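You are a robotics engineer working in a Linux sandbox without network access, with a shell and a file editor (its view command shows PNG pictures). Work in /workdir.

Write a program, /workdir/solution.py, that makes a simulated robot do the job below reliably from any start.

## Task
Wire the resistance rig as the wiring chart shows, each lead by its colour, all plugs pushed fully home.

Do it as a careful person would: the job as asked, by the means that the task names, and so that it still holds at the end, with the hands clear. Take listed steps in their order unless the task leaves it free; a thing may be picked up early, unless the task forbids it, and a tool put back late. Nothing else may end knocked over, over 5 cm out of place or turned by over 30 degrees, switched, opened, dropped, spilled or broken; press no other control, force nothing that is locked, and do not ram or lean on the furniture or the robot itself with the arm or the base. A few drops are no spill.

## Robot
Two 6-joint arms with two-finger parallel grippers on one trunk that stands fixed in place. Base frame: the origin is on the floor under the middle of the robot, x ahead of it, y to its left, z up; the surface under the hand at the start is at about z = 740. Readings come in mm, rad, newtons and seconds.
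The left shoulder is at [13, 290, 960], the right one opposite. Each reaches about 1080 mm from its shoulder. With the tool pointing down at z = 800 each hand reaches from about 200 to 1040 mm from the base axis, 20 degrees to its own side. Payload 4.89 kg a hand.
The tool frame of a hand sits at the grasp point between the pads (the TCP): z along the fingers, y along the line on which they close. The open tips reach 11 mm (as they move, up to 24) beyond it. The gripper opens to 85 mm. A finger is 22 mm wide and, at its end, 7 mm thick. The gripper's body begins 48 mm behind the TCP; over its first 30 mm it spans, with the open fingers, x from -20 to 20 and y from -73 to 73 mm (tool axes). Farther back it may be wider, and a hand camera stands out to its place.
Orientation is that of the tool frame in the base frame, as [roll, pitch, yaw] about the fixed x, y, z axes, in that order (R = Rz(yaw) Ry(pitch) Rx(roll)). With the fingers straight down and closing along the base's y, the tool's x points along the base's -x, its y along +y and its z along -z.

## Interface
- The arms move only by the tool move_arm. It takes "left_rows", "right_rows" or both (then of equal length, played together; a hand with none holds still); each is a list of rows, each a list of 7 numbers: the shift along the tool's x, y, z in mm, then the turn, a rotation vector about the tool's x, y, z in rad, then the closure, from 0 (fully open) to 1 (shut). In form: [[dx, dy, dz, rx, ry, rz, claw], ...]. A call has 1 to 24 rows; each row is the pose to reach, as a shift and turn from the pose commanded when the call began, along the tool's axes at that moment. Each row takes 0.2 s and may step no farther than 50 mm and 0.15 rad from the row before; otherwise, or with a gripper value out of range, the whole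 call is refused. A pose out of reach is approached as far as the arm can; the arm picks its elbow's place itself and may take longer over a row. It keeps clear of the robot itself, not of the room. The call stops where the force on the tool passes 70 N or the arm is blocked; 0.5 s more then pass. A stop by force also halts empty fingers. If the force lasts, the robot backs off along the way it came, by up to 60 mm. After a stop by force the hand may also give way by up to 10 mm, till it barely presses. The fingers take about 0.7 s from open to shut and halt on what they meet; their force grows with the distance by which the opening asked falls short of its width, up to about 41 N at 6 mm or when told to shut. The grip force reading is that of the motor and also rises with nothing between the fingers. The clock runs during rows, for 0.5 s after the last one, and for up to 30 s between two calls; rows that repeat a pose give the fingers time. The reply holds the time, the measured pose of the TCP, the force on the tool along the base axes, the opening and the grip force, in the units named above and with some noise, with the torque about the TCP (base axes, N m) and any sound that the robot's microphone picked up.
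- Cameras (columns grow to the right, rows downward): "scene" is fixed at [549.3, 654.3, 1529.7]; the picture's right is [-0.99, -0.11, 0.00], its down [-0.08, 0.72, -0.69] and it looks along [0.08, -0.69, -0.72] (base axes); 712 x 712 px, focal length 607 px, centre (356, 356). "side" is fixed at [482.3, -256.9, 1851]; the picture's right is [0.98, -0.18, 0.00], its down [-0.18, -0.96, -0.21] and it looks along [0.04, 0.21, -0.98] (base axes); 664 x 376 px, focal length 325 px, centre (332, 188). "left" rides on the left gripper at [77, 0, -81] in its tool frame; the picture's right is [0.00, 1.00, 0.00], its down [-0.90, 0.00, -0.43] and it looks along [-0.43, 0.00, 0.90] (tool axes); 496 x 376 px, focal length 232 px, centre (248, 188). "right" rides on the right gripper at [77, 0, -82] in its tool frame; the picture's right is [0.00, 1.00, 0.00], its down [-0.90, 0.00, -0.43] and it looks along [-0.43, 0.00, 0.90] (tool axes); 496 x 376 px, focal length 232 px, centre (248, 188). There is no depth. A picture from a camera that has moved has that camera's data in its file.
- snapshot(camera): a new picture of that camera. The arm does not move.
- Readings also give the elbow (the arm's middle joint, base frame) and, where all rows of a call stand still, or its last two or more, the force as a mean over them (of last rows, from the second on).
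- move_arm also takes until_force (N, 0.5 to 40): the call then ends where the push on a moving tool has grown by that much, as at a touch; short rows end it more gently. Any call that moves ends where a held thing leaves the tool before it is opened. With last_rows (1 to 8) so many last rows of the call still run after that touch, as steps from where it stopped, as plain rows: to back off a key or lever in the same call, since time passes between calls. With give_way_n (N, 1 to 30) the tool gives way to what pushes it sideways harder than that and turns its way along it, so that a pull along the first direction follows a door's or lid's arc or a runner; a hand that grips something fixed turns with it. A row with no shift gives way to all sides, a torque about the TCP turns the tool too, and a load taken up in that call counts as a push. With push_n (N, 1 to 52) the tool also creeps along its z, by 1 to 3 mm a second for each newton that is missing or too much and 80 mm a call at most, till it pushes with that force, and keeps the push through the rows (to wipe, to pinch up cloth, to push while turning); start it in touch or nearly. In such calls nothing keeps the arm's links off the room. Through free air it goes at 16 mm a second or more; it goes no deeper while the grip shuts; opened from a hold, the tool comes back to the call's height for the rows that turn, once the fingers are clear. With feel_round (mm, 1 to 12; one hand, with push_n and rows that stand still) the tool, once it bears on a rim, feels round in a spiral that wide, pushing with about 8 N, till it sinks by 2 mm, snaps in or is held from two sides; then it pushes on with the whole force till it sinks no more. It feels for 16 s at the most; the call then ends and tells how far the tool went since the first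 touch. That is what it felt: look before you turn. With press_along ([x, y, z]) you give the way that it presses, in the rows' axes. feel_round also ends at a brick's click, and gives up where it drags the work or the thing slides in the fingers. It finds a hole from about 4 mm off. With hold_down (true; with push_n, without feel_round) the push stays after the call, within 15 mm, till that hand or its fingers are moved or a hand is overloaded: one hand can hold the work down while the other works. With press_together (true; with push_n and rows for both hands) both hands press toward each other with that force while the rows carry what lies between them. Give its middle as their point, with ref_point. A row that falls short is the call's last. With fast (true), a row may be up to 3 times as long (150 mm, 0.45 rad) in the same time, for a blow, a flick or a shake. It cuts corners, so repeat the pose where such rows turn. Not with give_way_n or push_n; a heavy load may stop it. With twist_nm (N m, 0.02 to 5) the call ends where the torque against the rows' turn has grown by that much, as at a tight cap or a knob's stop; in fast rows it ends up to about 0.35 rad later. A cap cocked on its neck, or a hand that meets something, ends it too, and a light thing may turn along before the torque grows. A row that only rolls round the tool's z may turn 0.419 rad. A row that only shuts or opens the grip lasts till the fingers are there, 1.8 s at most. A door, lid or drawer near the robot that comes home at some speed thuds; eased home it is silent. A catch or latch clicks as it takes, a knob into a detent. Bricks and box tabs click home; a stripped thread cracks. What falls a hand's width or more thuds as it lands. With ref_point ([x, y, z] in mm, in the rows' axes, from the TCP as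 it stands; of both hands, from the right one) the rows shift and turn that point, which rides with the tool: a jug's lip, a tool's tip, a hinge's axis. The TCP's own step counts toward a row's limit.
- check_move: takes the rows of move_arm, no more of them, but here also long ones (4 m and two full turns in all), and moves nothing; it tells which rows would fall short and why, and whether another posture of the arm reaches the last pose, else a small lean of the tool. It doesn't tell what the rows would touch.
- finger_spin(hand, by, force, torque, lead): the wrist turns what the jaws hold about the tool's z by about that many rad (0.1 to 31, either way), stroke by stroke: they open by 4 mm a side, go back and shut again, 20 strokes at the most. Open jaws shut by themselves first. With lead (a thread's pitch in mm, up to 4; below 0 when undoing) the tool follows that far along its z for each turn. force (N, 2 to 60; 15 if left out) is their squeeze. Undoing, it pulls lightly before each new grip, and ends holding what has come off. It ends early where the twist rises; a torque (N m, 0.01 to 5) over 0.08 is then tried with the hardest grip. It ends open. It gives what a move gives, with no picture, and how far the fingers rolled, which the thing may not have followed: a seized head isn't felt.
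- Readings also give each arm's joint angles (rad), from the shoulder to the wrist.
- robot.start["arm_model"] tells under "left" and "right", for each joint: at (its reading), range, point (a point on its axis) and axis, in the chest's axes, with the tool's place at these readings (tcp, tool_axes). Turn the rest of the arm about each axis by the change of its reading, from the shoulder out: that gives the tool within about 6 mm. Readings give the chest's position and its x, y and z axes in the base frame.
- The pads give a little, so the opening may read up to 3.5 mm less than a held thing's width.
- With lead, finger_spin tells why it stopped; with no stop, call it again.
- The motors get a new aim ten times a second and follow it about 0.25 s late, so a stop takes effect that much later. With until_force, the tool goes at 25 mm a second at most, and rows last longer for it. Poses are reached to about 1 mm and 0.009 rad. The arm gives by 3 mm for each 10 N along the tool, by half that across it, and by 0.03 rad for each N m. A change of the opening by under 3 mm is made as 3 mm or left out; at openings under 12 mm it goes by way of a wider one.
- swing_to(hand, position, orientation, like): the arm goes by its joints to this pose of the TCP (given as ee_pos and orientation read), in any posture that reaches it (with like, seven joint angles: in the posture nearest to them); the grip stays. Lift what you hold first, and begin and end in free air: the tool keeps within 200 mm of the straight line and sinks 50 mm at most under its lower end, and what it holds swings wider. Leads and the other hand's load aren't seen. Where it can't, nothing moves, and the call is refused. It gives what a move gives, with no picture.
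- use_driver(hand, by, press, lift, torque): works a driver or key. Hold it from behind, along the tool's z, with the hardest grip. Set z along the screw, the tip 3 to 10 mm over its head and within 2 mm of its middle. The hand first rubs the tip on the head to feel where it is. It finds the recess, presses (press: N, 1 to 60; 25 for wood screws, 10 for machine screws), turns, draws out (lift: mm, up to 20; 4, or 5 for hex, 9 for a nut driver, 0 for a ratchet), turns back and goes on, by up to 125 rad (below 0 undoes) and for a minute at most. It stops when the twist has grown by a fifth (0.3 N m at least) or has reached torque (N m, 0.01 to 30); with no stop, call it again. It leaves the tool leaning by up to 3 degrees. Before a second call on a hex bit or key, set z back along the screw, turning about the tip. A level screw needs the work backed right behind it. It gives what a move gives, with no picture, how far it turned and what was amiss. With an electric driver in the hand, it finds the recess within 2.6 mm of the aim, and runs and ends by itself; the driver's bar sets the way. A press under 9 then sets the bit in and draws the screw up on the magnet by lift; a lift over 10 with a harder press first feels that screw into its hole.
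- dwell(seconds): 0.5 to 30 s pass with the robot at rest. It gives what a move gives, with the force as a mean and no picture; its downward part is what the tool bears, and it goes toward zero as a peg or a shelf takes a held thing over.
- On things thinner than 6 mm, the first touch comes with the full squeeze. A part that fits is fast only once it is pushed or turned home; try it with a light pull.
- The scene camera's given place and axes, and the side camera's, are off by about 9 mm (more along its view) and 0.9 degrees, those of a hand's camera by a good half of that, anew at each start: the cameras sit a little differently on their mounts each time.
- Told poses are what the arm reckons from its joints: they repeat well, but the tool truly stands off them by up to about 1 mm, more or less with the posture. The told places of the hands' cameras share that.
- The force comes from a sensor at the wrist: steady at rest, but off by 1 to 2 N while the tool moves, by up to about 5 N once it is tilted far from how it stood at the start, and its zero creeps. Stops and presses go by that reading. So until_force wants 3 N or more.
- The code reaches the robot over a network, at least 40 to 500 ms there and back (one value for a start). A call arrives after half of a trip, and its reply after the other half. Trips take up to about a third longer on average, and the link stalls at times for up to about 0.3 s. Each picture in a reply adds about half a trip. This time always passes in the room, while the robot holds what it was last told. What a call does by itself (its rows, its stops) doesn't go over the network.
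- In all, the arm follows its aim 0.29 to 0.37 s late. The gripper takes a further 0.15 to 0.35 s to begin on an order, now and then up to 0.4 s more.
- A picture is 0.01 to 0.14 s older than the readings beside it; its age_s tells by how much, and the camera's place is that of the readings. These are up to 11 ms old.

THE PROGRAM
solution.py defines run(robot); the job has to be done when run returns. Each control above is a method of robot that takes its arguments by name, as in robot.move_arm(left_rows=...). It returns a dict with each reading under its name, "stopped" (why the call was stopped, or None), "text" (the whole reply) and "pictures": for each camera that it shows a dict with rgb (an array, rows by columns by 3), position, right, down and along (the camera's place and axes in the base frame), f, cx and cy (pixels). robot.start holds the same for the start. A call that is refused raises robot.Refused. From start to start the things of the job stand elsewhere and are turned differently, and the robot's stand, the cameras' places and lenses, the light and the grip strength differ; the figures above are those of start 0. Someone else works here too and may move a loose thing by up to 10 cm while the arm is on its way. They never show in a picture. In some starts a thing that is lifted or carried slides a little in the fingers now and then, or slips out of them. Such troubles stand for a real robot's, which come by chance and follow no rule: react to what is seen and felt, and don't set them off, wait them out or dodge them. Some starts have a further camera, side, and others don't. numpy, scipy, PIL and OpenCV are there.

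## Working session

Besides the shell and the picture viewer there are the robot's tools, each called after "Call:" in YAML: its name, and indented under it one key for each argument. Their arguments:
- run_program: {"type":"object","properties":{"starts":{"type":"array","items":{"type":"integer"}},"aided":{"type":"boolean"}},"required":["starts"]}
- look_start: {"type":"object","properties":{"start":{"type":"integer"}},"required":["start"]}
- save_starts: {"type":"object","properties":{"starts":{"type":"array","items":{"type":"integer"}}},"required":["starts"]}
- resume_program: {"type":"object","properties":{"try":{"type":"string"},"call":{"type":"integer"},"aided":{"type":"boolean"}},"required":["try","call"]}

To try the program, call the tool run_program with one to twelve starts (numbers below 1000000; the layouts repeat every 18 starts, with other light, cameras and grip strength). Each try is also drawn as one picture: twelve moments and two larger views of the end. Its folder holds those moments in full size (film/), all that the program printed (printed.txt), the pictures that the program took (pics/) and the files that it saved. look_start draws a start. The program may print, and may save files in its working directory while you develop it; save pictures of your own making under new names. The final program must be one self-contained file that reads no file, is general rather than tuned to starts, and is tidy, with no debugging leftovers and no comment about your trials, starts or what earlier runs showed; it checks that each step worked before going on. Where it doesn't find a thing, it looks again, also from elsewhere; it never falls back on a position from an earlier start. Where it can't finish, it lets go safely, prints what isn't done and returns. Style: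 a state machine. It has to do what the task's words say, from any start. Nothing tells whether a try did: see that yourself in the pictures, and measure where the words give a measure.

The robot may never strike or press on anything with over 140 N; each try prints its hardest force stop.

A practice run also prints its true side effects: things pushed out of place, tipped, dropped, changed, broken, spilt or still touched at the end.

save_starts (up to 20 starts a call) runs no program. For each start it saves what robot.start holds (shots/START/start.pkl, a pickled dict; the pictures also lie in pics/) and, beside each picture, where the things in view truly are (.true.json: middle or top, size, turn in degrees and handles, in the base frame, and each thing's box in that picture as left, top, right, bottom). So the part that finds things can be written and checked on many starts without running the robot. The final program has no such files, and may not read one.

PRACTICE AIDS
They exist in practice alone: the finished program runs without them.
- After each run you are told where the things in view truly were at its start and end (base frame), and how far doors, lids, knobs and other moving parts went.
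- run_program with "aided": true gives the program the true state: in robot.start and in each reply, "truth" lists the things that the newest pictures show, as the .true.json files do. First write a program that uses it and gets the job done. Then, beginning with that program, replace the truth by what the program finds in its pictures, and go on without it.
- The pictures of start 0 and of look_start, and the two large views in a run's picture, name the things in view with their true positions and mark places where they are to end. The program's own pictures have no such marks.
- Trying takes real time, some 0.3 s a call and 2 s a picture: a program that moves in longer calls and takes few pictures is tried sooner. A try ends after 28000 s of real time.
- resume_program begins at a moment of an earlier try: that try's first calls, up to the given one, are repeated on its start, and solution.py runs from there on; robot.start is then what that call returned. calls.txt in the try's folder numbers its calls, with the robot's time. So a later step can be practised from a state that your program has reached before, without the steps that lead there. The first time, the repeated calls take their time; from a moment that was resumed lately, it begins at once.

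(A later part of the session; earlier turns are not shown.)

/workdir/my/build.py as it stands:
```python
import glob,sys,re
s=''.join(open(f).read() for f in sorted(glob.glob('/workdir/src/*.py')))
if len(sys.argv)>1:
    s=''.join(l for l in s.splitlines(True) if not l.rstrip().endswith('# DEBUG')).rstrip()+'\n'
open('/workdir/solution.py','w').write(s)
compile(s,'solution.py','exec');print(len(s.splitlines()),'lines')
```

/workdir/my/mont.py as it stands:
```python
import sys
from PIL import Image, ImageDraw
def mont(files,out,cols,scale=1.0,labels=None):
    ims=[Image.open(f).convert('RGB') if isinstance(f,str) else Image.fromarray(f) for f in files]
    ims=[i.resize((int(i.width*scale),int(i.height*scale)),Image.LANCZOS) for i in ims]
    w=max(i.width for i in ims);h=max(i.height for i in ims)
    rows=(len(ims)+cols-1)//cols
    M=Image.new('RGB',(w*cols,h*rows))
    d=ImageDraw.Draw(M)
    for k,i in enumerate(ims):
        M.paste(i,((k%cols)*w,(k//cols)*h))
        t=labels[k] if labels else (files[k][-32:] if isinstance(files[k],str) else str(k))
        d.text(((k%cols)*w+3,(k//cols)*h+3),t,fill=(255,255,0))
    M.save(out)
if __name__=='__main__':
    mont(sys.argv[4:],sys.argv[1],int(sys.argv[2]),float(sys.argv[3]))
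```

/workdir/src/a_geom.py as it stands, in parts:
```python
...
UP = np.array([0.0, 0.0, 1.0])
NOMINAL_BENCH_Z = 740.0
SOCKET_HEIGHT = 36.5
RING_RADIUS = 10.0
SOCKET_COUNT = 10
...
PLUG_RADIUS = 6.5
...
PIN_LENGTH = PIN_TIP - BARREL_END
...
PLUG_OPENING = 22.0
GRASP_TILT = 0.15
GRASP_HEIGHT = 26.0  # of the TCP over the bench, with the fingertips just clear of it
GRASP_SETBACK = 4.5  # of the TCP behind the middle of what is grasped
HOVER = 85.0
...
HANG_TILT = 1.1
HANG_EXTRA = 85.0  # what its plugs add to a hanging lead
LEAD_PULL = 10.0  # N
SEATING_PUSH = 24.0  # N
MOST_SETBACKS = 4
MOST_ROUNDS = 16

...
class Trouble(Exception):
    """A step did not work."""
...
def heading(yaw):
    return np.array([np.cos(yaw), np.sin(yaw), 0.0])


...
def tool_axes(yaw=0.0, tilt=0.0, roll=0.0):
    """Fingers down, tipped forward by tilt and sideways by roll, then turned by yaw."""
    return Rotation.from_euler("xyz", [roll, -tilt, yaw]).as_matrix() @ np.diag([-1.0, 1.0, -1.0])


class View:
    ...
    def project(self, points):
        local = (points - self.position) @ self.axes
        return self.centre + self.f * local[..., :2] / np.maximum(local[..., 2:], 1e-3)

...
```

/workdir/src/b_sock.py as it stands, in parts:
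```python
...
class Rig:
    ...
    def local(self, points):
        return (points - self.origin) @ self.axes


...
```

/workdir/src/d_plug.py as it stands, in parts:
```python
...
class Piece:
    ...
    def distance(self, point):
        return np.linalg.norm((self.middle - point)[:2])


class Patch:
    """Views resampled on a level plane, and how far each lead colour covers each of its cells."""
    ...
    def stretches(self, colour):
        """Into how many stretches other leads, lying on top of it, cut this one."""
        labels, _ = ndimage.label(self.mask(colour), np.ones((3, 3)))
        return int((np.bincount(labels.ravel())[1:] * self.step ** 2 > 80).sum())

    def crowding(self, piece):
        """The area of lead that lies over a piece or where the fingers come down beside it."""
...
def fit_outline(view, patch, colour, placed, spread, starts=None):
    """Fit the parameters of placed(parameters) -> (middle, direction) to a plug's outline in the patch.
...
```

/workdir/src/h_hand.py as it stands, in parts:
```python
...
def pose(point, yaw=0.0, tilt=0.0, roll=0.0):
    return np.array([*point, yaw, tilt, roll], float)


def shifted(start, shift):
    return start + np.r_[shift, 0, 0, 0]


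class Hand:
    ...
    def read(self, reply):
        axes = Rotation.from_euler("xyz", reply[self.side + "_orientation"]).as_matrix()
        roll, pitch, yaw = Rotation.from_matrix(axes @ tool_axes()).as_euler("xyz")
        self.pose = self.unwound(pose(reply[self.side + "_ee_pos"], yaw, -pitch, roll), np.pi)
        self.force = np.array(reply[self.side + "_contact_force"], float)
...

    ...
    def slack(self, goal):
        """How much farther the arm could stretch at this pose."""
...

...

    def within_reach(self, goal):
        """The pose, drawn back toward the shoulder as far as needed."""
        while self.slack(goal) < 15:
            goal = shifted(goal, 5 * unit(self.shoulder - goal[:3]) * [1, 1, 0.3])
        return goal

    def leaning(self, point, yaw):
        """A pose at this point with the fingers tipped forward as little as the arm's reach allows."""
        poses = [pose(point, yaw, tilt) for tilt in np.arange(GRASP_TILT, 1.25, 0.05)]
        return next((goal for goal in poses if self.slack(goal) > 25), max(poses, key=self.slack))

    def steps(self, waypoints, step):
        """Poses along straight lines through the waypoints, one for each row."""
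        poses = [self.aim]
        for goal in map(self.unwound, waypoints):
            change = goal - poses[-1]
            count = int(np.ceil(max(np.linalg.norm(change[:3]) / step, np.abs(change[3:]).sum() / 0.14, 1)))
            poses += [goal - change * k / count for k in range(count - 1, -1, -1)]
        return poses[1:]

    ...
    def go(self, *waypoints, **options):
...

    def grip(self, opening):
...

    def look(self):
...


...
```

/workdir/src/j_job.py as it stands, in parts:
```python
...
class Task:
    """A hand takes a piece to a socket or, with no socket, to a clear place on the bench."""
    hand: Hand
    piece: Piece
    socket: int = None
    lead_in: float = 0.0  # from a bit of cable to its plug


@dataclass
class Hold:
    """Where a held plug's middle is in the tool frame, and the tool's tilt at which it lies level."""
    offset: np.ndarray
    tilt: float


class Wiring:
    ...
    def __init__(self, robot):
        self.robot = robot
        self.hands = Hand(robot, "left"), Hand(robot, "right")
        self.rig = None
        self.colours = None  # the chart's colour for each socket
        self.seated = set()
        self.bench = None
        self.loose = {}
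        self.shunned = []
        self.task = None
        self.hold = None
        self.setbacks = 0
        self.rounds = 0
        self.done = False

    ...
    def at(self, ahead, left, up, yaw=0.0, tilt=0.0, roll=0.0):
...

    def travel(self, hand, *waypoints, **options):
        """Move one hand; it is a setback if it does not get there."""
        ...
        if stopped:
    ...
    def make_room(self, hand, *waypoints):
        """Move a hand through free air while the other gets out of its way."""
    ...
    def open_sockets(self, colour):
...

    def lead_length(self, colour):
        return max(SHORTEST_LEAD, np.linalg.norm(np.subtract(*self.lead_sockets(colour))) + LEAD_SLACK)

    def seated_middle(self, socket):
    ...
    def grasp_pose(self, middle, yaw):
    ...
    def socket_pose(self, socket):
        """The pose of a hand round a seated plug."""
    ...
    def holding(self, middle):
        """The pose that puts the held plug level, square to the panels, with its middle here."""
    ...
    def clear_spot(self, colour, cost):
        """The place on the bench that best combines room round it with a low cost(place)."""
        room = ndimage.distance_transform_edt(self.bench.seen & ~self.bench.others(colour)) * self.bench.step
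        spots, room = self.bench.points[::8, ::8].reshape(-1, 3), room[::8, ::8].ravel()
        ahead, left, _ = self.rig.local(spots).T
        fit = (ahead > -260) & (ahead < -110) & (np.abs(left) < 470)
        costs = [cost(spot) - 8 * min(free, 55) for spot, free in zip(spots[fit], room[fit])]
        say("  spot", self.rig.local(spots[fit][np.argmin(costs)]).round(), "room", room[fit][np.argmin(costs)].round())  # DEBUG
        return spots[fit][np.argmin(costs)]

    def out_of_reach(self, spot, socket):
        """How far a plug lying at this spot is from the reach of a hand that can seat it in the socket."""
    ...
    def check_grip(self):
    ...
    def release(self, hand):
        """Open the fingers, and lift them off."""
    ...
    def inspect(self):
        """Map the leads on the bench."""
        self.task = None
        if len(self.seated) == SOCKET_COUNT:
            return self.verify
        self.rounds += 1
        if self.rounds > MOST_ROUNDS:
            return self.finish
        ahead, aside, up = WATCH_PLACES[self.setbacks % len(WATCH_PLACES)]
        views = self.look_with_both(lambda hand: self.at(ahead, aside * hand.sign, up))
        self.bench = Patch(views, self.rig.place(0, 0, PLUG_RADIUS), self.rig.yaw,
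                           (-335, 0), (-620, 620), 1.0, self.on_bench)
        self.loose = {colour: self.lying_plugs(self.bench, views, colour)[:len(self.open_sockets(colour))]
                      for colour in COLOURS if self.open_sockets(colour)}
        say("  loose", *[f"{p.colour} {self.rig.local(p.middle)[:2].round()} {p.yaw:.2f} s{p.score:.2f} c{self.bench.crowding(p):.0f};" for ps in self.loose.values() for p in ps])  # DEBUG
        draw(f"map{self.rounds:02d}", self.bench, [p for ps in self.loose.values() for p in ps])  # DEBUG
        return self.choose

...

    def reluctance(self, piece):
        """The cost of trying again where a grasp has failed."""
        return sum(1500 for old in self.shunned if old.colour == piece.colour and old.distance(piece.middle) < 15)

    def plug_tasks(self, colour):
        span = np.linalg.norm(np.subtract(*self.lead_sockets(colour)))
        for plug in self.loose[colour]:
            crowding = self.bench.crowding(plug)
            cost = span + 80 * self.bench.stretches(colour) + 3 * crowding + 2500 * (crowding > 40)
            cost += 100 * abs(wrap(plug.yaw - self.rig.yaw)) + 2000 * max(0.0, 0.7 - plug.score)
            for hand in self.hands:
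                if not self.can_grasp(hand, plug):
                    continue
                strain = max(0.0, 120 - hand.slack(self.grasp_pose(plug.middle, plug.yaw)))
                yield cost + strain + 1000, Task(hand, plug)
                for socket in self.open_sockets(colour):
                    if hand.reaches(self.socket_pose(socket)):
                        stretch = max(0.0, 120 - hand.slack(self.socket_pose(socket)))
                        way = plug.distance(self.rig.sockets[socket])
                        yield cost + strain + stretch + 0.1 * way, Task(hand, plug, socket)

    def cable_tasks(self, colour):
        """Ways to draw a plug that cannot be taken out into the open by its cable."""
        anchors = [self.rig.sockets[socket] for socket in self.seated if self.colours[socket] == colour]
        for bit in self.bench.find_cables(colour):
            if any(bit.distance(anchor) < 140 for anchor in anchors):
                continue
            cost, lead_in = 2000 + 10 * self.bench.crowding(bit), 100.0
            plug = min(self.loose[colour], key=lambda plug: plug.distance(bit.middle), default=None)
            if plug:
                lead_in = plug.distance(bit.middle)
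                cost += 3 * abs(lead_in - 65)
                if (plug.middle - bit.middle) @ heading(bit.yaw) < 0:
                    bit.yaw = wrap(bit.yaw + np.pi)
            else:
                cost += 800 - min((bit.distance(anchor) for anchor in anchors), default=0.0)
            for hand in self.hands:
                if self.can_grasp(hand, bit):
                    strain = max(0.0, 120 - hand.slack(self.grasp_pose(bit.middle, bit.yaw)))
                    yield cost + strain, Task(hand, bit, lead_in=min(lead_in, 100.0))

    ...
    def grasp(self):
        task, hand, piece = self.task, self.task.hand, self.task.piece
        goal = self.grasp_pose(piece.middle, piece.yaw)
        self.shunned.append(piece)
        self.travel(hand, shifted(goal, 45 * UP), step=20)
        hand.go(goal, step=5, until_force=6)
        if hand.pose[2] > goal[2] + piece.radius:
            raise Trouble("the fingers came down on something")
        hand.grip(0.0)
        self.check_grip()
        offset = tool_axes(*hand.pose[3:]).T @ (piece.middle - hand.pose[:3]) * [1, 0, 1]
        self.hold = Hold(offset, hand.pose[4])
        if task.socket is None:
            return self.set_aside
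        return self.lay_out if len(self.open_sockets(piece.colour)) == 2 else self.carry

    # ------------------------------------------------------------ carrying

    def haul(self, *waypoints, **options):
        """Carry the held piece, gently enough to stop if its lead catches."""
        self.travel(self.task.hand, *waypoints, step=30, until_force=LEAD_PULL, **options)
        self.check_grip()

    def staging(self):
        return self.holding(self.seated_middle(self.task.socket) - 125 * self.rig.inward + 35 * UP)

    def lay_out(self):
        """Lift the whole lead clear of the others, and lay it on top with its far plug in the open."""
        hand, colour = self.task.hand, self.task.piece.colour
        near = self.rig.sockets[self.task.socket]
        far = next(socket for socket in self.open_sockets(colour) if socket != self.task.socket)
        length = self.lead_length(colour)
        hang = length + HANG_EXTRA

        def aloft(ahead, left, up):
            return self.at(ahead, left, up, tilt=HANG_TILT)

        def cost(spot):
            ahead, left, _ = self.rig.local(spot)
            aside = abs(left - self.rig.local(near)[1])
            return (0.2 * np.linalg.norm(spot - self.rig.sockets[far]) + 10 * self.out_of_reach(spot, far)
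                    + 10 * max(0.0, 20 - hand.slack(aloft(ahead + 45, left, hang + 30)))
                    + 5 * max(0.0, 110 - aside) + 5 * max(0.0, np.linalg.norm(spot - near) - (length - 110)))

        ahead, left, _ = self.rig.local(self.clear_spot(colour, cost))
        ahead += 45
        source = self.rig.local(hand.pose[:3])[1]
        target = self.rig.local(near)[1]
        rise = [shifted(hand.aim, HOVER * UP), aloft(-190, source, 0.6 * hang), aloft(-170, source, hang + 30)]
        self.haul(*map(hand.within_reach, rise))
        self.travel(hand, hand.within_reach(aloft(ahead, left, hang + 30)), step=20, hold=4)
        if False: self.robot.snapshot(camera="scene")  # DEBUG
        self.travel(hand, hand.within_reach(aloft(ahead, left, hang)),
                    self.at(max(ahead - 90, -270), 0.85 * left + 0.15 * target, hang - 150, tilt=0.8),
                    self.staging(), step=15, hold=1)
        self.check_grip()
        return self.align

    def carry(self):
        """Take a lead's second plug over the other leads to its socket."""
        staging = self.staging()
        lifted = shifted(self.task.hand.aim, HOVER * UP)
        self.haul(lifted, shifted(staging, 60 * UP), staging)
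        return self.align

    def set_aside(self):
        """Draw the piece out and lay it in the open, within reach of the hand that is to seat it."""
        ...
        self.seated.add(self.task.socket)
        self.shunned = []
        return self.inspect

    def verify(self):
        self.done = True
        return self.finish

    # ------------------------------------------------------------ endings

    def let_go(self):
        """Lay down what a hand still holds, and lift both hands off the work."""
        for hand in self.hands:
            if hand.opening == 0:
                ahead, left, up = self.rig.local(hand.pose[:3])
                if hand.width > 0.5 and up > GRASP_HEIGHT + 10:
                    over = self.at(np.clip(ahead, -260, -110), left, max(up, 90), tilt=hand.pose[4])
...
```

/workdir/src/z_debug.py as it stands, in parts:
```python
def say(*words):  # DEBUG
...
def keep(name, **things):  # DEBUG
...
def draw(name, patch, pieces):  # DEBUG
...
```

```bash
cd /workdir; python3 - <<'E'
a=open('src/a_geom.py').read()
a=a.replace('SOCKET_HEIGHT = 36.5','SOCKET_HEIGHT = 36.0').replace('GRASP_HEIGHT = 26.0','GRASP_HEIGHT = 25.5').replace('LEAD_PULL = 10.0','LEAD_PULL = 7.0')
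a=a.replace('SEATING_PUSH = 24.0  # N','ENTRY_PUSH = 11.0  # N\nSEATING_PUSH = 24.0  # N').replace('MOST_SETBACKS = 4','MOST_SETBACKS = 12').replace('MOST_ROUNDS = 16','MOST_ROUNDS = 26')
open('src/a_geom.py','w').write(a)
j=open('src/j_job.py').read()
def between(s,a,b,new):
    i=s.index(a);k=s.index(b,i);return s[:i]+new+s[k:]
j=j.replace('''    lead_in: float = 0.0  # from a bit of cable to its plug
''','''    lead_in: float = 0.0  # from a bit of cable to its plug
    spot: np.ndarray = None
''')
j=j.replace('''        self.seated = set()
''','''        self.seated = {}  # for each socket with a plug, how that looked just after it was pushed home
        self.unchecked = []
        self.presses = 0
''')
j=j.replace('''    def lead_length(self''','''    def anchors(self, colour):
        return [self.rig.sockets[socket] for socket in self.seated if self.colours[socket] == colour]

    def lead_length(self''')
j=j.replace('''        costs = [cost(spot) - 8 * min(free, 55) for spot, free in zip(spots[fit], room[fit])]''','''        costs = [cost(spot) - 8 * min(free, 45) - 4 * min(free, 90) for spot, free in zip(spots[fit], room[fit])]''')
j=j.replace('''self.bench.points[::8, ::8].reshape(-1, 3), room[::8, ::8].ravel()''','''self.bench.points[::15, ::15].reshape(-1, 3), room[::15, ::15].ravel()''')
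j=j.replace('(ahead > -260) & (ahead < -110)','(ahead > -260) & (ahead < -130)')
j=j.replace('''        if len(self.seated) == SOCKET_COUNT:
            return self.verify
''','''        if len(self.seated) == SOCKET_COUNT:
            self.unchecked = list(range(SOCKET_COUNT))
            return self.verify
''')
j=between(j,'    def reluctance','    def plug_tasks','''    def reluctance(self, piece):
        """The cost of trying again what has failed."""
        alike = [old for old in self.shunned if old.colour == piece.colour and old.is_plug == piece.is_plug]
        return sum(2200 if old.distance(piece.middle) < 15 else 0 if piece.is_plug else 700 for old in alike)

''')
j=j.replace("strain = max(0.0, 120 - hand.slack(self.grasp_pose(plug.middle, plug.yaw)))","strain = hand.strain(self.grasp_pose(plug.middle, plug.yaw))")
j=j.replace("stretch = max(0.0, 120 - hand.slack(self.socket_pose(socket)))","stretch = hand.strain(self.socket_pose(socket))")
j=j.replace("strain = max(0.0, 120 - hand.slack(self.grasp_pose(bit.middle, bit.yaw)))","strain = hand.strain(self.grasp_pose(bit.middle, bit.yaw))")
j=j.replace('''        anchors = [self.rig.sockets[socket] for socket in self.seated if self.colours[socket] == colour]
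        for bit''','''        anchors = self.anchors(colour)
        for bit''')
j=between(j,'        offset = tool_axes(*hand.pose[3:]).T @ (piece','    def lay_out','''        offset = tool_axes(*hand.pose[3:]).T @ (piece.middle - hand.pose[:3]) * [1, 0, 1]
        self.hold = Hold(offset, hand.pose[4])
        if task.socket is None:
            task.spot = self.place_to_set_down()
        else:
            self.hold.first_look = self.look_in_hand()
        return self.carry if self.lies_ready() else self.lay_out

    # ------------------------------------------------------------ carrying

    def lies_ready(self):
        """Whether the held end can go straight to its place without its lead being dragged through the others."""
        task, colour = self.task, self.task.piece.colour
        if self.anchors(colour):
            return True
        goal = self.destination()[:3]
        others = [plug for plug in self.loose[colour] if plug.distance(task.piece.middle) > 25]
        return (len(others) == 1 and self.bench.stretches(colour) == 1 and self.bench.crowding(others[0]) < 10
                and task.piece.distance(goal) < 130 and others[0].distance(goal) < self.lead_length(colour) - 150)

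    def place_to_set_down(self):
        """A place in the open for the held end, within reach of a hand that can seat it."""
        task, hand, colour = self.task, self.task.hand, self.task.piece.colour
        limit = self.lead_length(colour) - 80

        def cost(spot):
            laying = self.grasp_pose(spot - task.lead_in * self.rig.inward, self.rig.yaw)
            return (0.5 * abs(task.piece.distance(spot) - 90) + 20 * max(0.0, 20 - hand.slack(laying))
                    + 10 * min(self.out_of_reach(spot, socket) for socket in self.open_sockets(colour))
                    + 20 * max(0.0, -self.rig.local(laying[:3])[0] - 300)
                    + sum(20 * max(0.0, np.linalg.norm(spot - anchor) - limit) for anchor in self.anchors(colour)))

        return self.clear_spot(colour, cost) - task.lead_in * self.rig.inward

    def destination(self):
        """Where a carry ends: before the socket, or over the place to set the piece down."""
        if self.task.socket is None:
            return shifted(self.grasp_pose(self.task.spot, self.rig.yaw), 100 * UP + 20 * self.rig.inward)
        return self.holding(self.seated_middle(self.task.socket) - 125 * self.rig.inward + 35 * UP)

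    def haul(self, *waypoints):
        """Carry the held piece, gently enough to stop if its lead catches."""
        self.travel(self.task.hand, *map(self.task.hand.within_reach, waypoints), step=30, until_force=LEAD_PULL)
        self.check_grip()

''')
j=between(j,'    def lay_out','    # ------------------------------------------------------------ endings','''    def lay_out(self):
        """Lift the whole lead clear of the others, and lay it on top with its far plug in the open."""
        task, hand, colour = self.task, self.task.hand, self.task.piece.colour
        near = task.spot if task.socket is None else self.rig.sockets[task.socket]
        far = max(self.open_sockets(colour), key=lambda socket: np.linalg.norm(self.rig.sockets[socket] - near))
        length = self.lead_length(colour) - task.lead_in
        hang = length + HANG_EXTRA
        source, target = self.rig.local(hand.pose[:3])[1], self.rig.local(near)[1]

        def aloft(ahead, left, up):
            return self.at(ahead, left, up, tilt=HANG_TILT)

        def cost(spot):
            ahead, left, _ = self.rig.local(spot)
            return (0.2 * np.linalg.norm(spot - self.rig.sockets[far]) + 10 * self.out_of_reach(spot, far)
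                    + 10 * max(0.0, 20 - hand.slack(aloft(ahead + 30, left, hang + 30)))
                    + 5 * max(0.0, 130 - abs(left - target))
                    + 5 * max(0.0, np.linalg.norm(spot - near) - (length - 90)))

        ahead, left, _ = self.rig.local(self.clear_spot(colour, cost)) + [30, 0, 0]
        self.haul(shifted(hand.aim, HOVER * UP), aloft(-170, source, 0.6 * hang), aloft(-170, source, hang + 20))
        self.travel(hand, hand.within_reach(aloft(ahead, left, hang + 30)), step=20, hold=4)
        self.travel(hand, hand.within_reach(aloft(ahead, left, hang)),
                    self.at(max(ahead - 90, -270), 0.85 * left + 0.15 * target, hang - 150, tilt=0.8),
                    hand.within_reach(self.destination()), step=15, hold=1)
        self.check_grip()
        return self.set_down if task.socket is None else self.align

    def carry(self):
        """Take the held end over the other leads, while the rest of its lead stays."""
        start, goal = self.task.hand.aim, self.destination()
        self.haul(shifted(start, HOVER * UP + 0.1 * (goal - start)[:3]), shifted(goal, 50 * UP), goal)
        return self.set_down if self.task.socket is None else self.align

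    def set_down(self):
        hand = self.task.hand
        hand.go(hand.within_reach(shifted(self.grasp_pose(self.task.spot, self.rig.yaw), UP)), step=10, until_force=5)
        self.release(hand)
        return self.inspect

    # ------------------------------------------------------------ seating a plug

    def look_in_hand(self):
        """How the plug seems to sit in the fingers, against how it was grasped: shift in the tool frame, and turns."""
        hand, hold = self.task.hand, self.hold
        view, axes = hand.look(), tool_axes(*hand.pose[3:])
        gap = view.project(hand.pose[:3] + axes @ hold.offset)[0]
        fingertips = view.project(hand.pose[:3] + axes @ [11, 0, 24])[1]

        def usable(view, points):
            column, row = np.moveaxis(view.project(points), -1, 0)
            return (row < fingertips - 3) | (np.abs(column - gap) < 7)

        def placed(values):
            return (hand.pose[:3] + axes @ (hold.offset + values[:3]),
                    axes @ tool_axes(tilt=hold.tilt + values[3]).T @ heading(values[4]))

        patch = Patch([view], placed(np.zeros(5))[0], hand.pose[3], (-50, 36), (-20, 20), 0.5, usable)
        starts = [np.array([slide, 0, 0, turn, 0]) for slide in range(-12, 13, 3) for turn in (0, -0.25, 0.25)]
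        values, misfit = fit_outline(view, patch, self.task.piece.colour, placed, np.array([4, 0.5, 0.5, 0.04, 0.02]), starts)
        say("  held", hold.offset.round(1), round(hold.tilt, 3), "change", values.round(2), "misfit", round(misfit, 3))  # DEBUG
        keep(f"held{self.rounds:02d}_{int(hand.pose[2] > 790)}", view={**view.__dict__, "rgb": view.rgb.astype(np.uint8)}, pose=hand.pose, hold=hold.__dict__, colour=self.task.piece.colour)  # DEBUG
        return values

    def align(self):
        """See whether the plug has slid in the fingers."""
        change = self.look_in_hand() - self.hold.first_look
        say("  slid", change.round(2))  # DEBUG
        return self.enter

    def enter(self):
        """Put the pin into the socket, letting the socket's mouth correct the aim."""
        hand, inward = self.task.hand, self.rig.inward
        home = self.holding(self.seated_middle(self.task.socket))

        def at_depth(depth):
            return shifted(home, (depth - PIN_LENGTH) * inward)

        def depth():
            return PIN_LENGTH + (hand.pose - home)[:3] @ inward

        self.travel(hand, shifted(at_depth(-20), 15 * UP), at_depth(-5), step=20, hold=1)
        for attempt in range(3):
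            hand.go(at_depth(10), step=2, until_force=ENTRY_PUSH)
            if depth() < 4 and attempt:
                hand.go(hand.aim, hold=2, push_n=ENTRY_PUSH, feel_round=3 + 2 * attempt,
                        press_along=(tool_axes(*hand.aim[3:]).T @ inward).tolist())
                say("  felt", hand.text[-400:].replace("\\n", " | "))  # DEBUG
            say("  entry depth", round(depth(), 1), "off", (hand.pose - home)[1:3].round(1))  # DEBUG
            self.check_grip()
            entered = depth() >= 4
            if entered or not attempt:
                home[:3] = hand.pose[:3] + (PIN_LENGTH - depth()) * inward
            if entered:
                self.push_home(hand, home, self.task.socket)
                return self.inspect
            hand.go(at_depth(-5), step=10)
        raise Trouble("the pin does not find its socket")

    def push_home(self, hand, home, socket):
        """Push the held plug home, let go of it and see that it is in."""
        hand.go(shifted(home, 8 * self.rig.inward), step=2, until_force=SEATING_PUSH)
        say("  pushed", round((hand.pose - home)[:3] @ self.rig.inward, 1), "snap" in hand.text)  # DEBUG
        self.release(hand)
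        standout = self.standout(hand, socket)
        self.seated[socket] = standout if standout is not None and standout < 2 else -np.inf
        self.shunned = []

    def standout(self, hand, socket):
        """How far the plug in a socket stands out from the panel, or None if no plug of its colour is seen in it."""
        self.make_room(hand, hand.within_reach(shifted(self.socket_pose(socket), HOVER * UP - 6 * self.rig.inward)))
        view, middle = hand.look(), self.seated_middle(socket)

        def placed(values):
            return middle + self.rig.axes @ [-values[0], values[1], 0], self.rig.inward

        patch = Patch([view], middle, self.rig.yaw, (-60, 14), (-20, 20), 0.5, self.on_bench)
        starts = [np.array([out, 0.0]) for out in range(0, 18, 3)]
        values, misfit = fit_outline(view, patch, self.colours[socket], placed, np.array([8, 0.5]), starts)
        say("  standout", socket, hand.side, values.round(1), round(misfit, 3), "was", self.seated.get(socket))  # DEBUG
        draw(f"seat{self.rounds:02d}_{socket}", patch, [])  # DEBUG
        return values[0] if misfit < 0.25 else None

    def verify(self):
        """Look at each plug again, as a pull on a lead may have drawn it out a little."""
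        if not self.unchecked:
            self.done = len(self.seated) == SOCKET_COUNT
            return self.finish if self.done else self.inspect
        socket = self.unchecked[0]
        hand = max(self.hands, key=lambda hand: hand.slack(self.socket_pose(socket)))
        standout = self.standout(hand, socket)
        if standout is None or standout > self.seated[socket] + 0.6:
            self.press_again(hand, socket, standout or 0.0)
        self.unchecked.pop(0)
        return self.verify

    def press_again(self, hand, socket, standout):
        home = self.socket_pose(socket)
        goal = shifted(home, -max(standout, 1.0) * self.rig.inward)
        hand.opening = PLUG_OPENING
        self.travel(hand, shifted(goal, 45 * UP), step=20)
        self.travel(hand, goal, step=5, until_force=6)
        hand.grip(0.0)
        if hand.width > 1.4 * PLUG_RADIUS:
            self.push_home(hand, home, socket)
        else:
            del self.seated[socket]
            self.release(hand)

''')
j=j.replace('''    offset: np.ndarray
    tilt: float
''','''    offset: np.ndarray
    tilt: float
    first_look: np.ndarray = None
''')
open('src/j_job.py','w').write(j)
h=open('src/h_hand.py').read()
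h=between(h,'    def leaning','    def steps','')
h=h.replace('''    def within_reach''','''    def strain(self, goal):
        return 0.5 * max(0.0, 250 - self.slack(goal))

    def within_reach''')
open('src/h_hand.py','w').write(h)
E
cat > my/score.py <<'E'
import sys,glob,re
for d in sorted(glob.glob(f'/workdir/runs/{sys.argv[1]}_start*'),key=lambda d:int(d.split('start')[1])):
    try:L=open(d+'/log.txt').read().split('\n')
    except: print(d,'no log');continue
    t=[l.split()[1] for l in L if l.startswith('   .')][-1]
    T=[l[8:75] for l in L if l.startswith('TROUBLE')]
    print(d[14:],'t',t,'rounds',sum(l.startswith('  loose') for l in L),'aside',sum(l.startswith('== set_down') for l in L),'entries',sum('entry depth' in l for l in L),'pushes',sum('pushed' in l for l in L),'nosnap',sum('pushed' in l and 'False' in l for l in L),*['\n     '+x for x in T])
E
python3 my/build.py
```

```text
1147 lines
```

Call:
run_program:
  starts: [0,1,3,8,11,15]

```text
start 0: the program ran to its end; ended at 670 s after 316 calls; force stops 0; side effects: none; picture: runs/009_start0/film.png
truly, at the start (base frame, mm): red patch lead middle [517.0, -274.0, 743.0]; red banana plug middle [653.0, -248.0, 746.0], turned -98.0 degrees; red banana plug middle [640.0, -338.0, 746.0], turned -98.0 degrees; yellow patch lead middle [537.0, 253.0, 743.0]; yellow banana plug middle [662.0, 314.0, 746.0], turned -83.0 degrees; yellow banana plug middle [673.0, 224.0, 746.0], turned -83.0 degrees; black patch lead middle [493.0, -55.0, 743.0]; black banana plug middle [677.0, -39.0, 746.0], turned -120.0 degrees; black banana plug middle [570.0, -221.0, 746.0], turned -120.0 degrees; blue patch lead middle [537.0, -398.0, 743.0]; blue banana plug middle [674.0,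 -374.0, 746.0], turned -99.0 degrees; blue banana plug middle [660.0, -463.0, 746.0], turned -99.0 degrees; green patch lead middle [460.0, 10.0, 742.0]; green banana plug middle [588.0, 59.0, 746.0], turned -96.0 degrees; green banana plug middle [594.0, -31.0, 746.0], turned -86.0 degrees
truly, at the end (base frame, mm): red patch lead middle [680.0, 189.0, 761.0]; red banana plug middle [734.0, 76.0, 776.0], turned 90.0 degrees; red banana plug middle [734.0, 255.0, 776.0], turned 92.0 degrees; yellow patch lead middle [619.0, -28.0, 768.0]; yellow banana plug middle [734.0, -87.0, 776.0], turned 91.0 degrees; yellow banana plug middle [734.0, 24.0, 776.0], turned -90.0 degrees; black patch lead middle [626.0, -18.0, 760.0]; black banana plug middle [734.0, 195.0, 776.0], turned -90.0 degrees; black banana plug middle [734.0, -243.0, 776.0], turned 90.0 degrees; blue patch lead middle [637.0, -255.0, 769.0]; blue banana plug middle [734.0, -370.0, 776.0], turned -90.0 degrees; blue banana plug middle [734.0, -139.0, 776.0], turned -90.0 degrees; green patch lead middle [615.0, -310.0, 758.0]; green banana plug middle [734.0, -191.0, 776.0], turned -90.0 degrees; green banana plug middle [734.0, -430.0, 776.0], turned -90.0 degrees
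approach: there is no room for the fingers at the red lead
The rig is wired as the chart shows, and all plugs are home.

start 1: the program ran to its end; ended at 682 s after 250 calls; force stops 0; side effects: none; picture: runs/009_start1/film.png
truly, at the start (base frame, mm): red patch lead middle [569.0, -104.0, 744.0]; red banana plug middle [711.0, -110.0, 746.0], turned -109.0 degrees; red banana plug middle [673.0, -190.0, 746.0], turned -114.0 degrees; yellow patch lead middle [584.0, 211.0, 743.0]; yellow banana plug middle [719.0, 247.0, 746.0], turned -95.0 degrees; yellow banana plug middle [710.0, 147.0, 747.0], turned -99.0 degrees; black patch lead middle [601.0, -157.0, 742.0]; black banana plug middle [732.0, -31.0, 746.0], turned -86.0 degrees; black banana plug middle [768.0, -238.0, 746.0], turned -81.0 degrees; blue patch lead middle [599.0, -445.0, 743.0]; blue banana plug middle [711.0, -363.0, 746.0], turned -73.0 degrees; blue banana plug middle [738.0, -449.0, 746.0], turned -73.0 degrees; green patch lead middle [638.0, 111.0, 743.0]; green banana plug middle [743.0, 202.0, 746.0], turned -73.0 degrees; green banana plug middle [777.0, 116.0, 746.0], turned -69.0 degrees
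truly, at the end (base frame, mm): red patch lead middle [746.0, 175.0, 775.0]; red banana plug middle [834.0, 305.0, 776.0], turned -90.0 degrees; red banana plug middle [834.0, 126.0, 776.0], turned -90.0 degrees; yellow patch lead middle [734.0, -21.0, 768.0]; yellow banana plug middle [834.0, 74.0, 776.0], turned -90.0 degrees; yellow banana plug middle [834.0, -37.0, 776.0], turned 90.0 degrees; black patch lead middle [727.0, 22.0, 754.0]; black banana plug middle [834.0, 245.0, 776.0], turned -90.0 degrees; black banana plug middle [834.0, -193.0, 776.0], turned -90.0 degrees; blue patch lead middle [743.0, -210.0, 756.0]; blue banana plug middle [834.0, -320.0, 776.0], turned -90.0 degrees; blue banana plug middle [834.0, -89.0, 776.0], turned -90.0 degrees; green patch lead middle [750.0, -258.0, 772.0]; green banana plug middle [834.0, -141.0, 776.0], turned -90.0 degrees; green banana plug middle [834.0, -380.0, 776.0], turned -90.0 degrees
The rig is wired as the chart shows, and all plugs are home.

start 3: the program ran to its end; ended at 659 s after 301 calls; force stops 0; side effects: none; picture: runs/009_start3/film.png
truly, at the start (base frame, mm): red patch lead middle [486.0, -194.0, 743.0]; red banana plug middle [616.0, -146.0, 746.0], turned -89.0 degrees; red banana plug middle [618.0, -236.0, 746.0], turned -89.0 degrees; yellow patch lead middle [444.0, 272.0, 743.0]; yellow banana plug middle [582.0, 287.0, 746.0], turned -103.0 degrees; yellow banana plug middle [562.0, 199.0, 746.0], turned -103.0 degrees; black patch lead middle [458.0, -219.0, 742.0]; black banana plug middle [606.0, -110.0, 746.0], turned -89.0 degrees; black banana plug middle [611.0, -320.0, 746.0], turned -89.0 degrees; blue patch lead middle [486.0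, -497.0, 743.0]; blue banana plug middle [614.0, -442.0, 746.0], turned -85.0 degrees; blue banana plug middle [621.0, -532.0, 746.0], turned -85.0 degrees; green patch lead middle [461.0, 137.0, 743.0]; green banana plug middle [600.0, 136.0, 746.0], turned -109.0 degrees; green banana plug middle [570.0, 51.0, 746.0], turned -109.0 degrees
truly, at the end (base frame, mm): red patch lead middle [559.0, 161.0, 755.0]; red banana plug middle [684.0, 255.0, 776.0], turned -90.0 degrees; red banana plug middle [684.0, 76.0, 776.0], turned -90.0 degrees; yellow patch lead middle [571.0, -39.0, 755.0]; yellow banana plug middle [684.0, -87.0, 776.0], turned -90.0 degrees; yellow banana plug middle [684.0, 24.0, 776.0], turned -90.0 degrees; black patch lead middle [577.0, -18.0, 760.0]; black banana plug middle [684.0, -243.0, 776.0], turned -90.0 degrees; black banana plug middle [684.0, 195.0, 776.0], turned 90.0 degrees; blue patch lead middle [591.0, -263.0, 758.0]; blue banana plug middle [684.0, -370.0, 776.0], turned -90.0 degrees; blue banana plug middle [684.0, -139.0, 776.0], turned -90.0 degrees; green patch lead middle [571.0, -324.0, 762.0]; green banana plug middle [679.0, -430.0, 776.0], turned 90.0 degrees; green banana plug middle [684.0, -191.0, 776.0], turned -90.0 degrees
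approach: the green lead is not where it was seen
approach: there is no room for the fingers at the red lead
The rig is wired as the chart shows, and all plugs are home.

start 8: the program ran to its end; ended at 767 s after 298 calls; force stops 0; side effects: none; picture: runs/009_start8/film.png
truly, at the start (base frame, mm): red patch lead middle [642.0, -162.0, 743.0]; red banana plug middle [757.0, -103.0, 746.0], turned -84.0 degrees; red banana plug middle [786.0, -184.0, 746.0], turned -85.0 degrees; yellow patch lead middle [696.0, 286.0, 743.0]; yellow banana plug middle [826.0, 334.0, 746.0], turned -89.0 degrees; yellow banana plug middle [828.0, 244.0, 746.0], turned -89.0 degrees; black patch lead middle [652.0, 0.0, 742.0]; black banana plug middle [763.0, 148.0, 746.0], turned -70.0 degrees; black banana plug middle [825.0, -50.0, 746.0], turned -76.0 degrees; blue patch lead middle [698.0, -338.0, 743.0]; blue banana plug middle [831.0, -299.0, 746.0], turned -92.0 degrees; blue banana plug middle [827.0, -389.0, 746.0], turned -92.0 degrees; green patch lead middle [710.0, 228.0, 743.0]; green banana plug middle [836.0, 285.0, 746.0], turned -84.0 degrees; green banana plug middle [845.0, 195.0, 746.0], turned -84.0 degrees
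truly, at the end (base frame, mm): red patch lead middle [761.0, 316.0, 757.0]; red banana plug middle [884.0, 405.0, 776.0], turned -90.0 degrees; red banana plug middle [884.0, 226.0, 776.0], turned -90.0 degrees; yellow patch lead middle [755.0, 120.0, 755.0]; yellow banana plug middle [884.0, 174.0, 776.0], turned -90.0 degrees; yellow banana plug middle [884.0, 63.0, 776.0], turned -90.0 degrees; black patch lead middle [774.0, 124.0, 761.0]; black banana plug middle [884.0, -93.0, 776.0], turned -93.0 degrees; black banana plug middle [884.0, 345.0, 776.0], turned 91.0 degrees; blue patch lead middle [785.0, -114.0, 766.0]; blue banana plug middle [884.0, -220.0, 776.0], turned -90.0 degrees; blue banana plug middle [884.0, 10.0, 776.0], turned -89.0 degrees; green patch lead middle [766.0, -160.0, 756.0]; green banana plug middle [884.0, -41.0, 776.0], turned -90.0 degrees; green banana plug middle [884.0, -280.0, 776.0], turned -90.0 degrees
The rig is wired as the chart shows, and all plugs are home.

start 11: the program ran to its end; ended at 927 s after 354 calls; force stops 0; side effects: none; picture: runs/009_start11/film.png
truly, at the start (base frame, mm): red patch lead middle [504.0, -21.0, 743.0]; red banana plug middle [634.0, 28.0, 746.0], turned -88.0 degrees; red banana plug middle [637.0, -61.0, 746.0], turned -88.0 degrees; yellow patch lead middle [510.0, 456.0, 742.0]; yellow banana plug middle [649.0, 466.0, 746.0], turned -105.0 degrees; yellow banana plug middle [625.0, 379.0, 746.0], turned -105.0 degrees; black patch lead middle [582.0, 2.0, 742.0]; black banana plug middle [724.0, 118.0, 746.0], turned -86.0 degrees; black banana plug middle [740.0, -91.0, 746.0], turned -86.0 degrees; blue patch lead middle [526.0, -258.0,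 743.0]; blue banana plug middle [652.0, -201.0, 746.0], turned -85.0 degrees; blue banana plug middle [661.0, -290.0, 746.0], turned -85.0 degrees; green patch lead middle [491.0, 215.0, 742.0]; green banana plug middle [626.0, 246.0, 746.0], turned -96.0 degrees; green banana plug middle [617.0, 157.0, 746.0], turned -96.0 degrees
truly, at the end (base frame, mm): red patch lead middle [663.0, 373.0, 768.0]; red banana plug middle [784.0, 276.0, 776.0], turned -90.0 degrees; red banana plug middle [784.0, 455.0, 776.0], turned 90.0 degrees; yellow patch lead middle [671.0, 177.0, 756.0]; yellow banana plug middle [784.0, 113.0, 776.0], turned -90.0 degrees; yellow banana plug middle [784.0, 224.0, 776.0], turned -90.0 degrees; black patch lead middle [679.0, 162.0, 761.0]; black banana plug middle [784.0, 394.0, 776.0], turned -89.0 degrees; black banana plug middle [784.0, -43.0, 776.0], turned -90.0 degrees; blue patch lead middle [740.0, -29.0, 776.0]; blue banana plug middle [784.0, -170.0, 776.0], turned -90.0 degrees; blue banana plug middle [781.0, 61.0, 776.0], turned 90.0 degrees; green patch lead middle [685.0, -98.0, 761.0]; green banana plug middle [784.0, 9.0, 776.0], turned -90.0 degrees; green banana plug middle [784.0, -230.0, 776.0], turned -90.0 degrees
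carry: stopped in row 6 (left hand): the force on the tool changed by as much as was asked; the commanded pose now lies on the row's line, as far along as the tool got
The rig is wired as the chart shows, and all plugs are home.

start 15: the program ran to its end; ended at 695 s after 291 calls; force stops 0; side effects: none; picture: runs/009_start15/film.png
truly, at the start (base frame, mm): red patch lead middle [649.0, -190.0, 745.0]; red banana plug middle [766.0, -117.0, 746.0], turned -75.0 degrees; red banana plug middle [789.0, -206.0, 747.0], turned -79.0 degrees; yellow patch lead middle [596.0, 219.0, 743.0]; yellow banana plug middle [729.0, 257.0, 746.0], turned -94.0 degrees; yellow banana plug middle [726.0, 184.0, 746.0], turned -86.0 degrees; black patch lead middle [660.0, -140.0, 742.0]; black banana plug middle [721.0, 33.0, 746.0], turned -55.0 degrees; black banana plug middle [843.0, -138.0, 746.0], turned -54.0 degrees; blue patch lead middle [643.0, -354.0, 743.0]; blue banana plug middle [782.0, -362.0, 746.0], turned -112.0 degrees; blue banana plug middle [748.0, -446.0, 746.0], turned -112.0 degrees; green patch lead middle [691.0, 205.0, 743.0]; green banana plug middle [827.0, 232.0, 746.0], turned -96.0 degrees; green banana plug middle [816.0, 143.0, 746.0], turned -97.0 degrees
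truly, at the end (base frame, mm): red patch lead middle [801.0, 197.0, 758.0]; red banana plug middle [884.0, 305.0, 776.0], turned -90.0 degrees; red banana plug middle [884.0, 126.0, 776.0], turned -90.0 degrees; yellow patch lead middle [772.0, 4.0, 754.0]; yellow banana plug middle [884.0, -37.0, 776.0], turned -90.0 degrees; yellow banana plug middle [884.0, 74.0, 776.0], turned -90.0 degrees; black patch lead middle [778.0, 21.0, 757.0]; black banana plug middle [884.0, 245.0, 776.0], turned -90.0 degrees; black banana plug middle [884.0, -193.0, 776.0], turned -90.0 degrees; blue patch lead middle [794.0, -209.0, 759.0]; blue banana plug middle [884.0, -320.0, 776.0], turned -90.0 degrees; blue banana plug middle [884.0, -89.0, 776.0], turned -90.0 degrees; green patch lead middle [808.0, -261.0, 771.0]; green banana plug middle [884.0, -141.0, 776.0], turned -94.0 degrees; green banana plug middle [884.0, -380.0, 776.0], turned -90.0 degrees
carry: stopped in row 5 (right hand): the force on the tool changed by as much as was asked; the commanded pose now lies on the row's line, as far along as the tool got
The rig is wired as the chart shows, and all plugs are home.
```

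```bash
cd /workdir; python3 my/score.py 009; for s in 3 11; do echo "--- $s"; grep 'standout\|pushed\|entry depth\|slid\|felt' runs/009_start$s/log.txt | cut -c1-110 | sed 's/^  //' | awk '{printf "%s; ", $0} /standout/{print ""}'; done
```

```text
009_start0 t 669.5 rounds 13 aside 1 entries 12 pushes 11 nosnap 1 
     approach there is no room for the fingers at the red lead
009_start1 t 681.3 rounds 10 aside 0 entries 11 pushes 10 nosnap 0
009_start3 t 658.8 rounds 13 aside 1 entries 12 pushes 13 nosnap 4 
     approach the green lead is not where it was seen 
     approach there is no room for the fingers at the red lead
009_start8 t 766.1 rounds 12 aside 2 entries 11 pushes 12 nosnap 2
009_start11 t 925.9 rounds 15 aside 3 entries 11 pushes 12 nosnap 3 
     carry stopped in row 6 (left hand): the force on the tool changed b
009_start15 t 695.0 rounds 13 aside 2 entries 10 pushes 10 nosnap 0 
     carry stopped in row 5 (right hand): the force on the tool changed 
--- 3
slid [-0.4  -0.18  0.21  0.04  0.  ]; entry depth 9.2 off [ 0.9 -0.3]; pushed -0.6 True; standout 8 right [0.2 0. ] 0.0 was None; 
slid [-0.36  0.07  0.11  0.03 -0.01]; entry depth 9.1 off [0.7 0.1]; pushed -0.1 True; standout 5 right [-0.2  0.1] 0.0 was None; 
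slid [-0.29  0.22  0.17  0.03 -0.  ]; entry depth 9.4 off [ 0.6 -0. ]; pushed -0.5 True; standout 3 left [ 1.6 -0.1] 0.001 was None; 
slid [-2.1   0.36  0.19  0.05 -0.01]; entry depth 9.0 off [ 0.6 -0.6]; pushed -0.7 True; standout 4 right [1.1 0.3] 0.001 was None; 
slid [ 0.4  -0.2   0.16  0.03  0.  ]; entry depth 9.5 off [0.4 0.1]; pushed 0.4 True; standout 6 right [-0.5 -0.1] 0.004 was None; 
slid [-0.41 -0.05  0.12  0.03 -0.01]; entry depth 1.8 off [0.6 0.9]; entry depth 6.6 off [0.4 0.5]; pushed -9.7 False; standout 9 right [9.6 0.7] 0.007 was None; 
slid [-0.18 -0.17  0.25  0.07 -0.  ]; entry depth 0.2 off [0.3 0.5]; felt  | right_elbow: [287.8, -397.0, 1317.9] | right joints allow a turn about the tool's z of: [2.967, -3.1; entry depth 11.4 off [0.4 1.3]; pushed -2.5 True; standout 7 right [2.4 0.2] 0.055 was None; 
slid [-1.27 -0.2   0.28  0.05 -0.  ]; entry depth 9.3 off [0.7 0.4]; pushed -1.3 True; standout 1 left [ 0.7 -0.1] 0.051 was None; 
slid [-1.65  0.24  0.03 -0.   -0.  ]; entry depth 8.5 off [ 0.7 -2.2]; pushed -0.1 True; standout 2 right [0.5 0. ] 0.0 was None; 
slid [-0.64 -0.34  0.09  0.01  0.  ]; entry depth 8.9 off [ 0.6 -0.5]; pushed -0.7 True; standout 0 left [ 0.9 -0.2] 0.005 was None; 
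standout 0 left [ 0.8 -0.2] 0.004 was 0.8637557491229865; 
standout 1 left [ 0.9 -0.4] 0.054 was 0.7232025965387192; 
standout 2 left [ 1.2 -0. ] 0.001 was 0.5236242485395359; 
pushed -1.2 False; standout 2 left [ 1.1 -0.5] 0.001 was 0.5236242485395359; 
standout 3 left [ 2.1 -0.1] 0.005 was 1.6237023614541237; 
standout 4 right [1.  0.3] 0.001 was 1.1378347362691366; 
standout 5 right [0.3 0.1] 0.001 was -0.15319741715859259; 
standout 6 right [-0.4 -0.2] 0.002 was -0.5064306840115221; 
standout 7 right [2.6 0.1] 0.051 was -inf; 
pushed 0.4 False; standout 7 right [ 0.1 -0.2] 0.059 was -inf; 
standout 8 right [0.5 0.2] 0.002 was 0.23246157171789403; 
standout 9 right [9.5 0.7] 0.008 was -inf; 
pushed -4.2 False; standout 9 right [4.7 0.1] 0.004 was -inf; 
--- 11
slid [-0.35  0.36  0.18  0.04  0.01]; entry depth 8.9 off [ 0.7 -0. ]; pushed 2.0 True; standout 3 left [1.1 0. ] 0.0 was None; 
slid [-0.69 -0.32  0.18  0.03  0.01]; entry depth 8.8 off [ 1.  -0.5]; pushed 1.4 True; standout 4 left [1.3 0.7] 0.001 was None; 
slid [-0.65 -0.07  0.15  0.03  0.  ]; entry depth 9.4 off [ 0.2 -0.3]; pushed 0.3 True; standout 2 left [0.7 0.2] 0.002 was None; 
slid [-0.5  -0.4   0.17  0.03  0.01]; entry depth 9.0 off [ 0.2 -0.3]; pushed 1.2 True; standout 0 left [ 0.8 -0.3] 0.002 was None; 
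slid [-0.7  -0.17  0.03  0.01  0.  ]; entry depth 8.9 off [ 0.3 -0.5]; pushed 1.1 True; standout 8 right [0.7 0.3] 0.004 was None; 
slid [ 3.03 -1.51  0.   -0.04  0.06]; entry depth 8.1 off [-0.7 -1.2]; pushed 3.1 False; standout 5 left [-0.3 -1.8] 0.057 was None; 
slid [-0.    0.13  0.05  0.01  0.  ]; entry depth 10.0 off [ 0.6 -0.2]; pushed 1.0 True; standout 6 left [0.5 0.6] 0.002 was None; 
slid [ 0.19 -0.15  0.09  0.02 -0.  ]; entry depth 9.0 off [ 0.8 -0.1]; pushed 1.3 True; standout 9 right [0.5 0.1] 0.004 was None; 
slid [-0.44  0.21  0.37  0.07 -0.01]; entry depth 9.3 off [0.3 0.2]; pushed 1.1 True; standout 7 right [ 0.6 -0.5] 0.039 was None; 
slid [-0.5   0.26  0.15  0.02 -0.  ]; entry depth 9.2 off [ 0.6 -0.5]; pushed 1.3 True; standout 1 left [ 0.2 -0.2] 0.031 was None; 
standout 0 left [0.4 0.1] 0.002 was 0.7617839411473679; 
standout 1 left [-0.2 -0.3] 0.011 was 0.16382891427635793; 
standout 2 left [0.3 0.4] 0.002 was 0.7004321050142142; 
standout 3 left [1.3 0.1] 0.007 was 1.138972418116748; 
standout 4 left [1.4 0.9] 0.001 was 1.271647805423486; 
standout 5 left [-20.1  -0. ] 1.0 was -0.2507717991047875; 
standout 6 left [0.6 1. ] 0.001 was 0.5369109072762737; 
standout 7 right [ 0.5 -0.2] 0.041 was 0.5704337647231795; 
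standout 8 right [0.8 0.2] 0.003 was 0.6991326789834991; 
standout 9 right [0.5 0.3] 0.007 was 0.46447864903869984; 
slid [-3.51 -1.41 -0.76 -0.11 -0.06]; entry depth 9.0 off [ 0.2 -0. ]; pushed 1.5 False; standout 5 right [ 3.7 -1.1] 0.08 was None; 
standout 0 left [0.3 0.1] 0.005 was 0.7617839411473679; 
standout 1 left [ 0.  -0.5] 0.029 was 0.16382891427635793; 
standout 2 left [0.6 0.2] 0.002 was 0.7004321050142142; 
standout 3 left [1.3 0. ] 0.001 was 1.138972418116748; 
standout 4 left [1.3 0.9] 0.001 was 1.271647805423486; 
standout 5 left [4.  0.3] 0.068 was -inf; 
pushed -1.8 False; standout 5 left [4.2 0.5] 0.059 was -inf; 
standout 6 left [0.3 0.8] 0.001 was 0.5369109072762737; 
standout 7 right [ 0.8 -0.1] 0.056 was 0.5704337647231795; 
standout 8 right [1.  0.3] 0.005 was 0.6991326789834991; 
standout 9 right [0.4 0.5] 0.001 was 0.46447864903869984; 
```

```bash
cd /workdir; grep -B14 -A7 'pushed -9.7' runs/009_start3/log.txt | cut -c1-125; grep -B5 -A3 'pushed -4.2' runs/009_start3/log.txt | cut -c1-125; rm -f my/*.png; python3 my/mont.py my/a.png 2 0.55 runs/009_start11/map{05,06,07,08,09,10,11,12,13,14,15}.png
```

```text
  held [-1.4  0.  19.7] 0.146 change [-0.22 -0.64  0.25  0.09  0.01] misfit 0.007
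== carry ('right', 'green', 9)
   . 356.6 r to 552 -431 831|0.00 0.15 err -0.2 -0.6 0.5|0.001 -0.001 F -1 1 1 w 13.0 {'until_force': 7.0} 
== align ('right', 'green', 9)
  held [-1.4  0.  19.7] 0.146 change [-0.63 -0.69  0.37  0.12  0.  ] misfit 0.019
  slid [-0.41 -0.05  0.12  0.03 -0.01]
== enter ('right', 'green', 9)
   . 359.3 r to 654 -431 796|0.00 0.15 err 0.1 -0.5 -0.0|0.001 0.000 F -0 2 1 w 13.0  
   . 361.4 r to 669 -431 796|0.00 0.15 err -8.2 0.6 0.9|0.003 -0.005 F -1 2 1 w 13.0 {'until_force': 11.0} stopped in row 7 (
  entry depth 1.8 off [0.6 0.9]
   . 362.5 r to 654 -430 797|0.00 0.15 err -0.3 -0.7 -0.9|-0.004 0.004 F -0 1 1 w 13.0  
   . 365.3 r to 669 -430 797|0.00 0.15 err -3.4 0.4 0.5|-0.001 -0.005 F -2 1 1 w 13.0 {'until_force': 11.0} stopped in row 8 
  entry depth 6.6 off [0.4 0.5]
   . 367.3 r to 685 -430 797|0.00 0.15 err -17.7 -0.2 -0.4|0.008 -0.004 F -2 1 -0 w 13.0 {'until_force': 24.0} stopped in row
  pushed -9.7 False
   . 368.4 r to 667 -430 797|0.01 0.14 err -0.1 0.0 -0.1|0.000 0.007 F -5 1 1 w 13.0  
   . 370.6 r to 667 -430 797|0.01 0.14 err -0.1 0.0 -0.2|-0.000 0.008 F -1 1 1 w 22.3  
   . 372.3 r to 661 -430 882|0.01 0.15 err 0.1 -0.9 0.4|0.000 0.002 F -1 1 1 w 22.3  
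   . 373.5 r to 671 -431 881|0.00 0.15 err 0.8 0.6 -0.4|-0.001 -0.000 F -1 1 0 w 22.3  
   . 373.5 l to 405 391 1081|0.00 0.00 err 0.7 -0.6 -0.2|0.005 -0.000 F -1 -0 -1 w 21.6  
  standout 9 right [9.6 0.7] 0.007 was None
== inspect ('right', 'green', 9)
  standout 9 right [9.5 0.7] 0.008 was -inf
   . 643.6 r to 667 -431 841|0.00 0.15 err 0.2 0.1 -0.1|0.003 0.002 F -2 1 0 w 22.3  
   . 646.3 r to 667 -431 796|0.00 0.15 err 0.2 -0.2 -0.2|0.003 0.002 F -1 1 1 w 22.3 {'until_force': 6} 
   . 648.2 r to 667 -431 796|0.00 0.15 err 0.2 0.2 -0.3|0.005 0.002 F -1 3 0 w 13.0  
   . 650.3 r to 685 -431 796|0.00 0.15 err -12.2 0.7 0.0|0.003 -0.012 F -1 1 1 w 13.0 {'until_force': 24.0} stopped in row 8 
  pushed -4.2 False
   . 651.4 r to 672 -430 796|0.00 0.14 err -0.1 -0.1 -0.1|0.000 0.005 F 0 4 1 w 13.0  
   . 653.2 r to 672 -430 796|0.00 0.14 err -0.2 -1.2 -0.2|0.001 0.014 F -2 1 1 w 22.3  
   . 654.8 r to 666 -432 880|0.00 0.15 err -0.1 0.7 0.0|-0.000 0.000 F -2 1 0 w 22.3  
```

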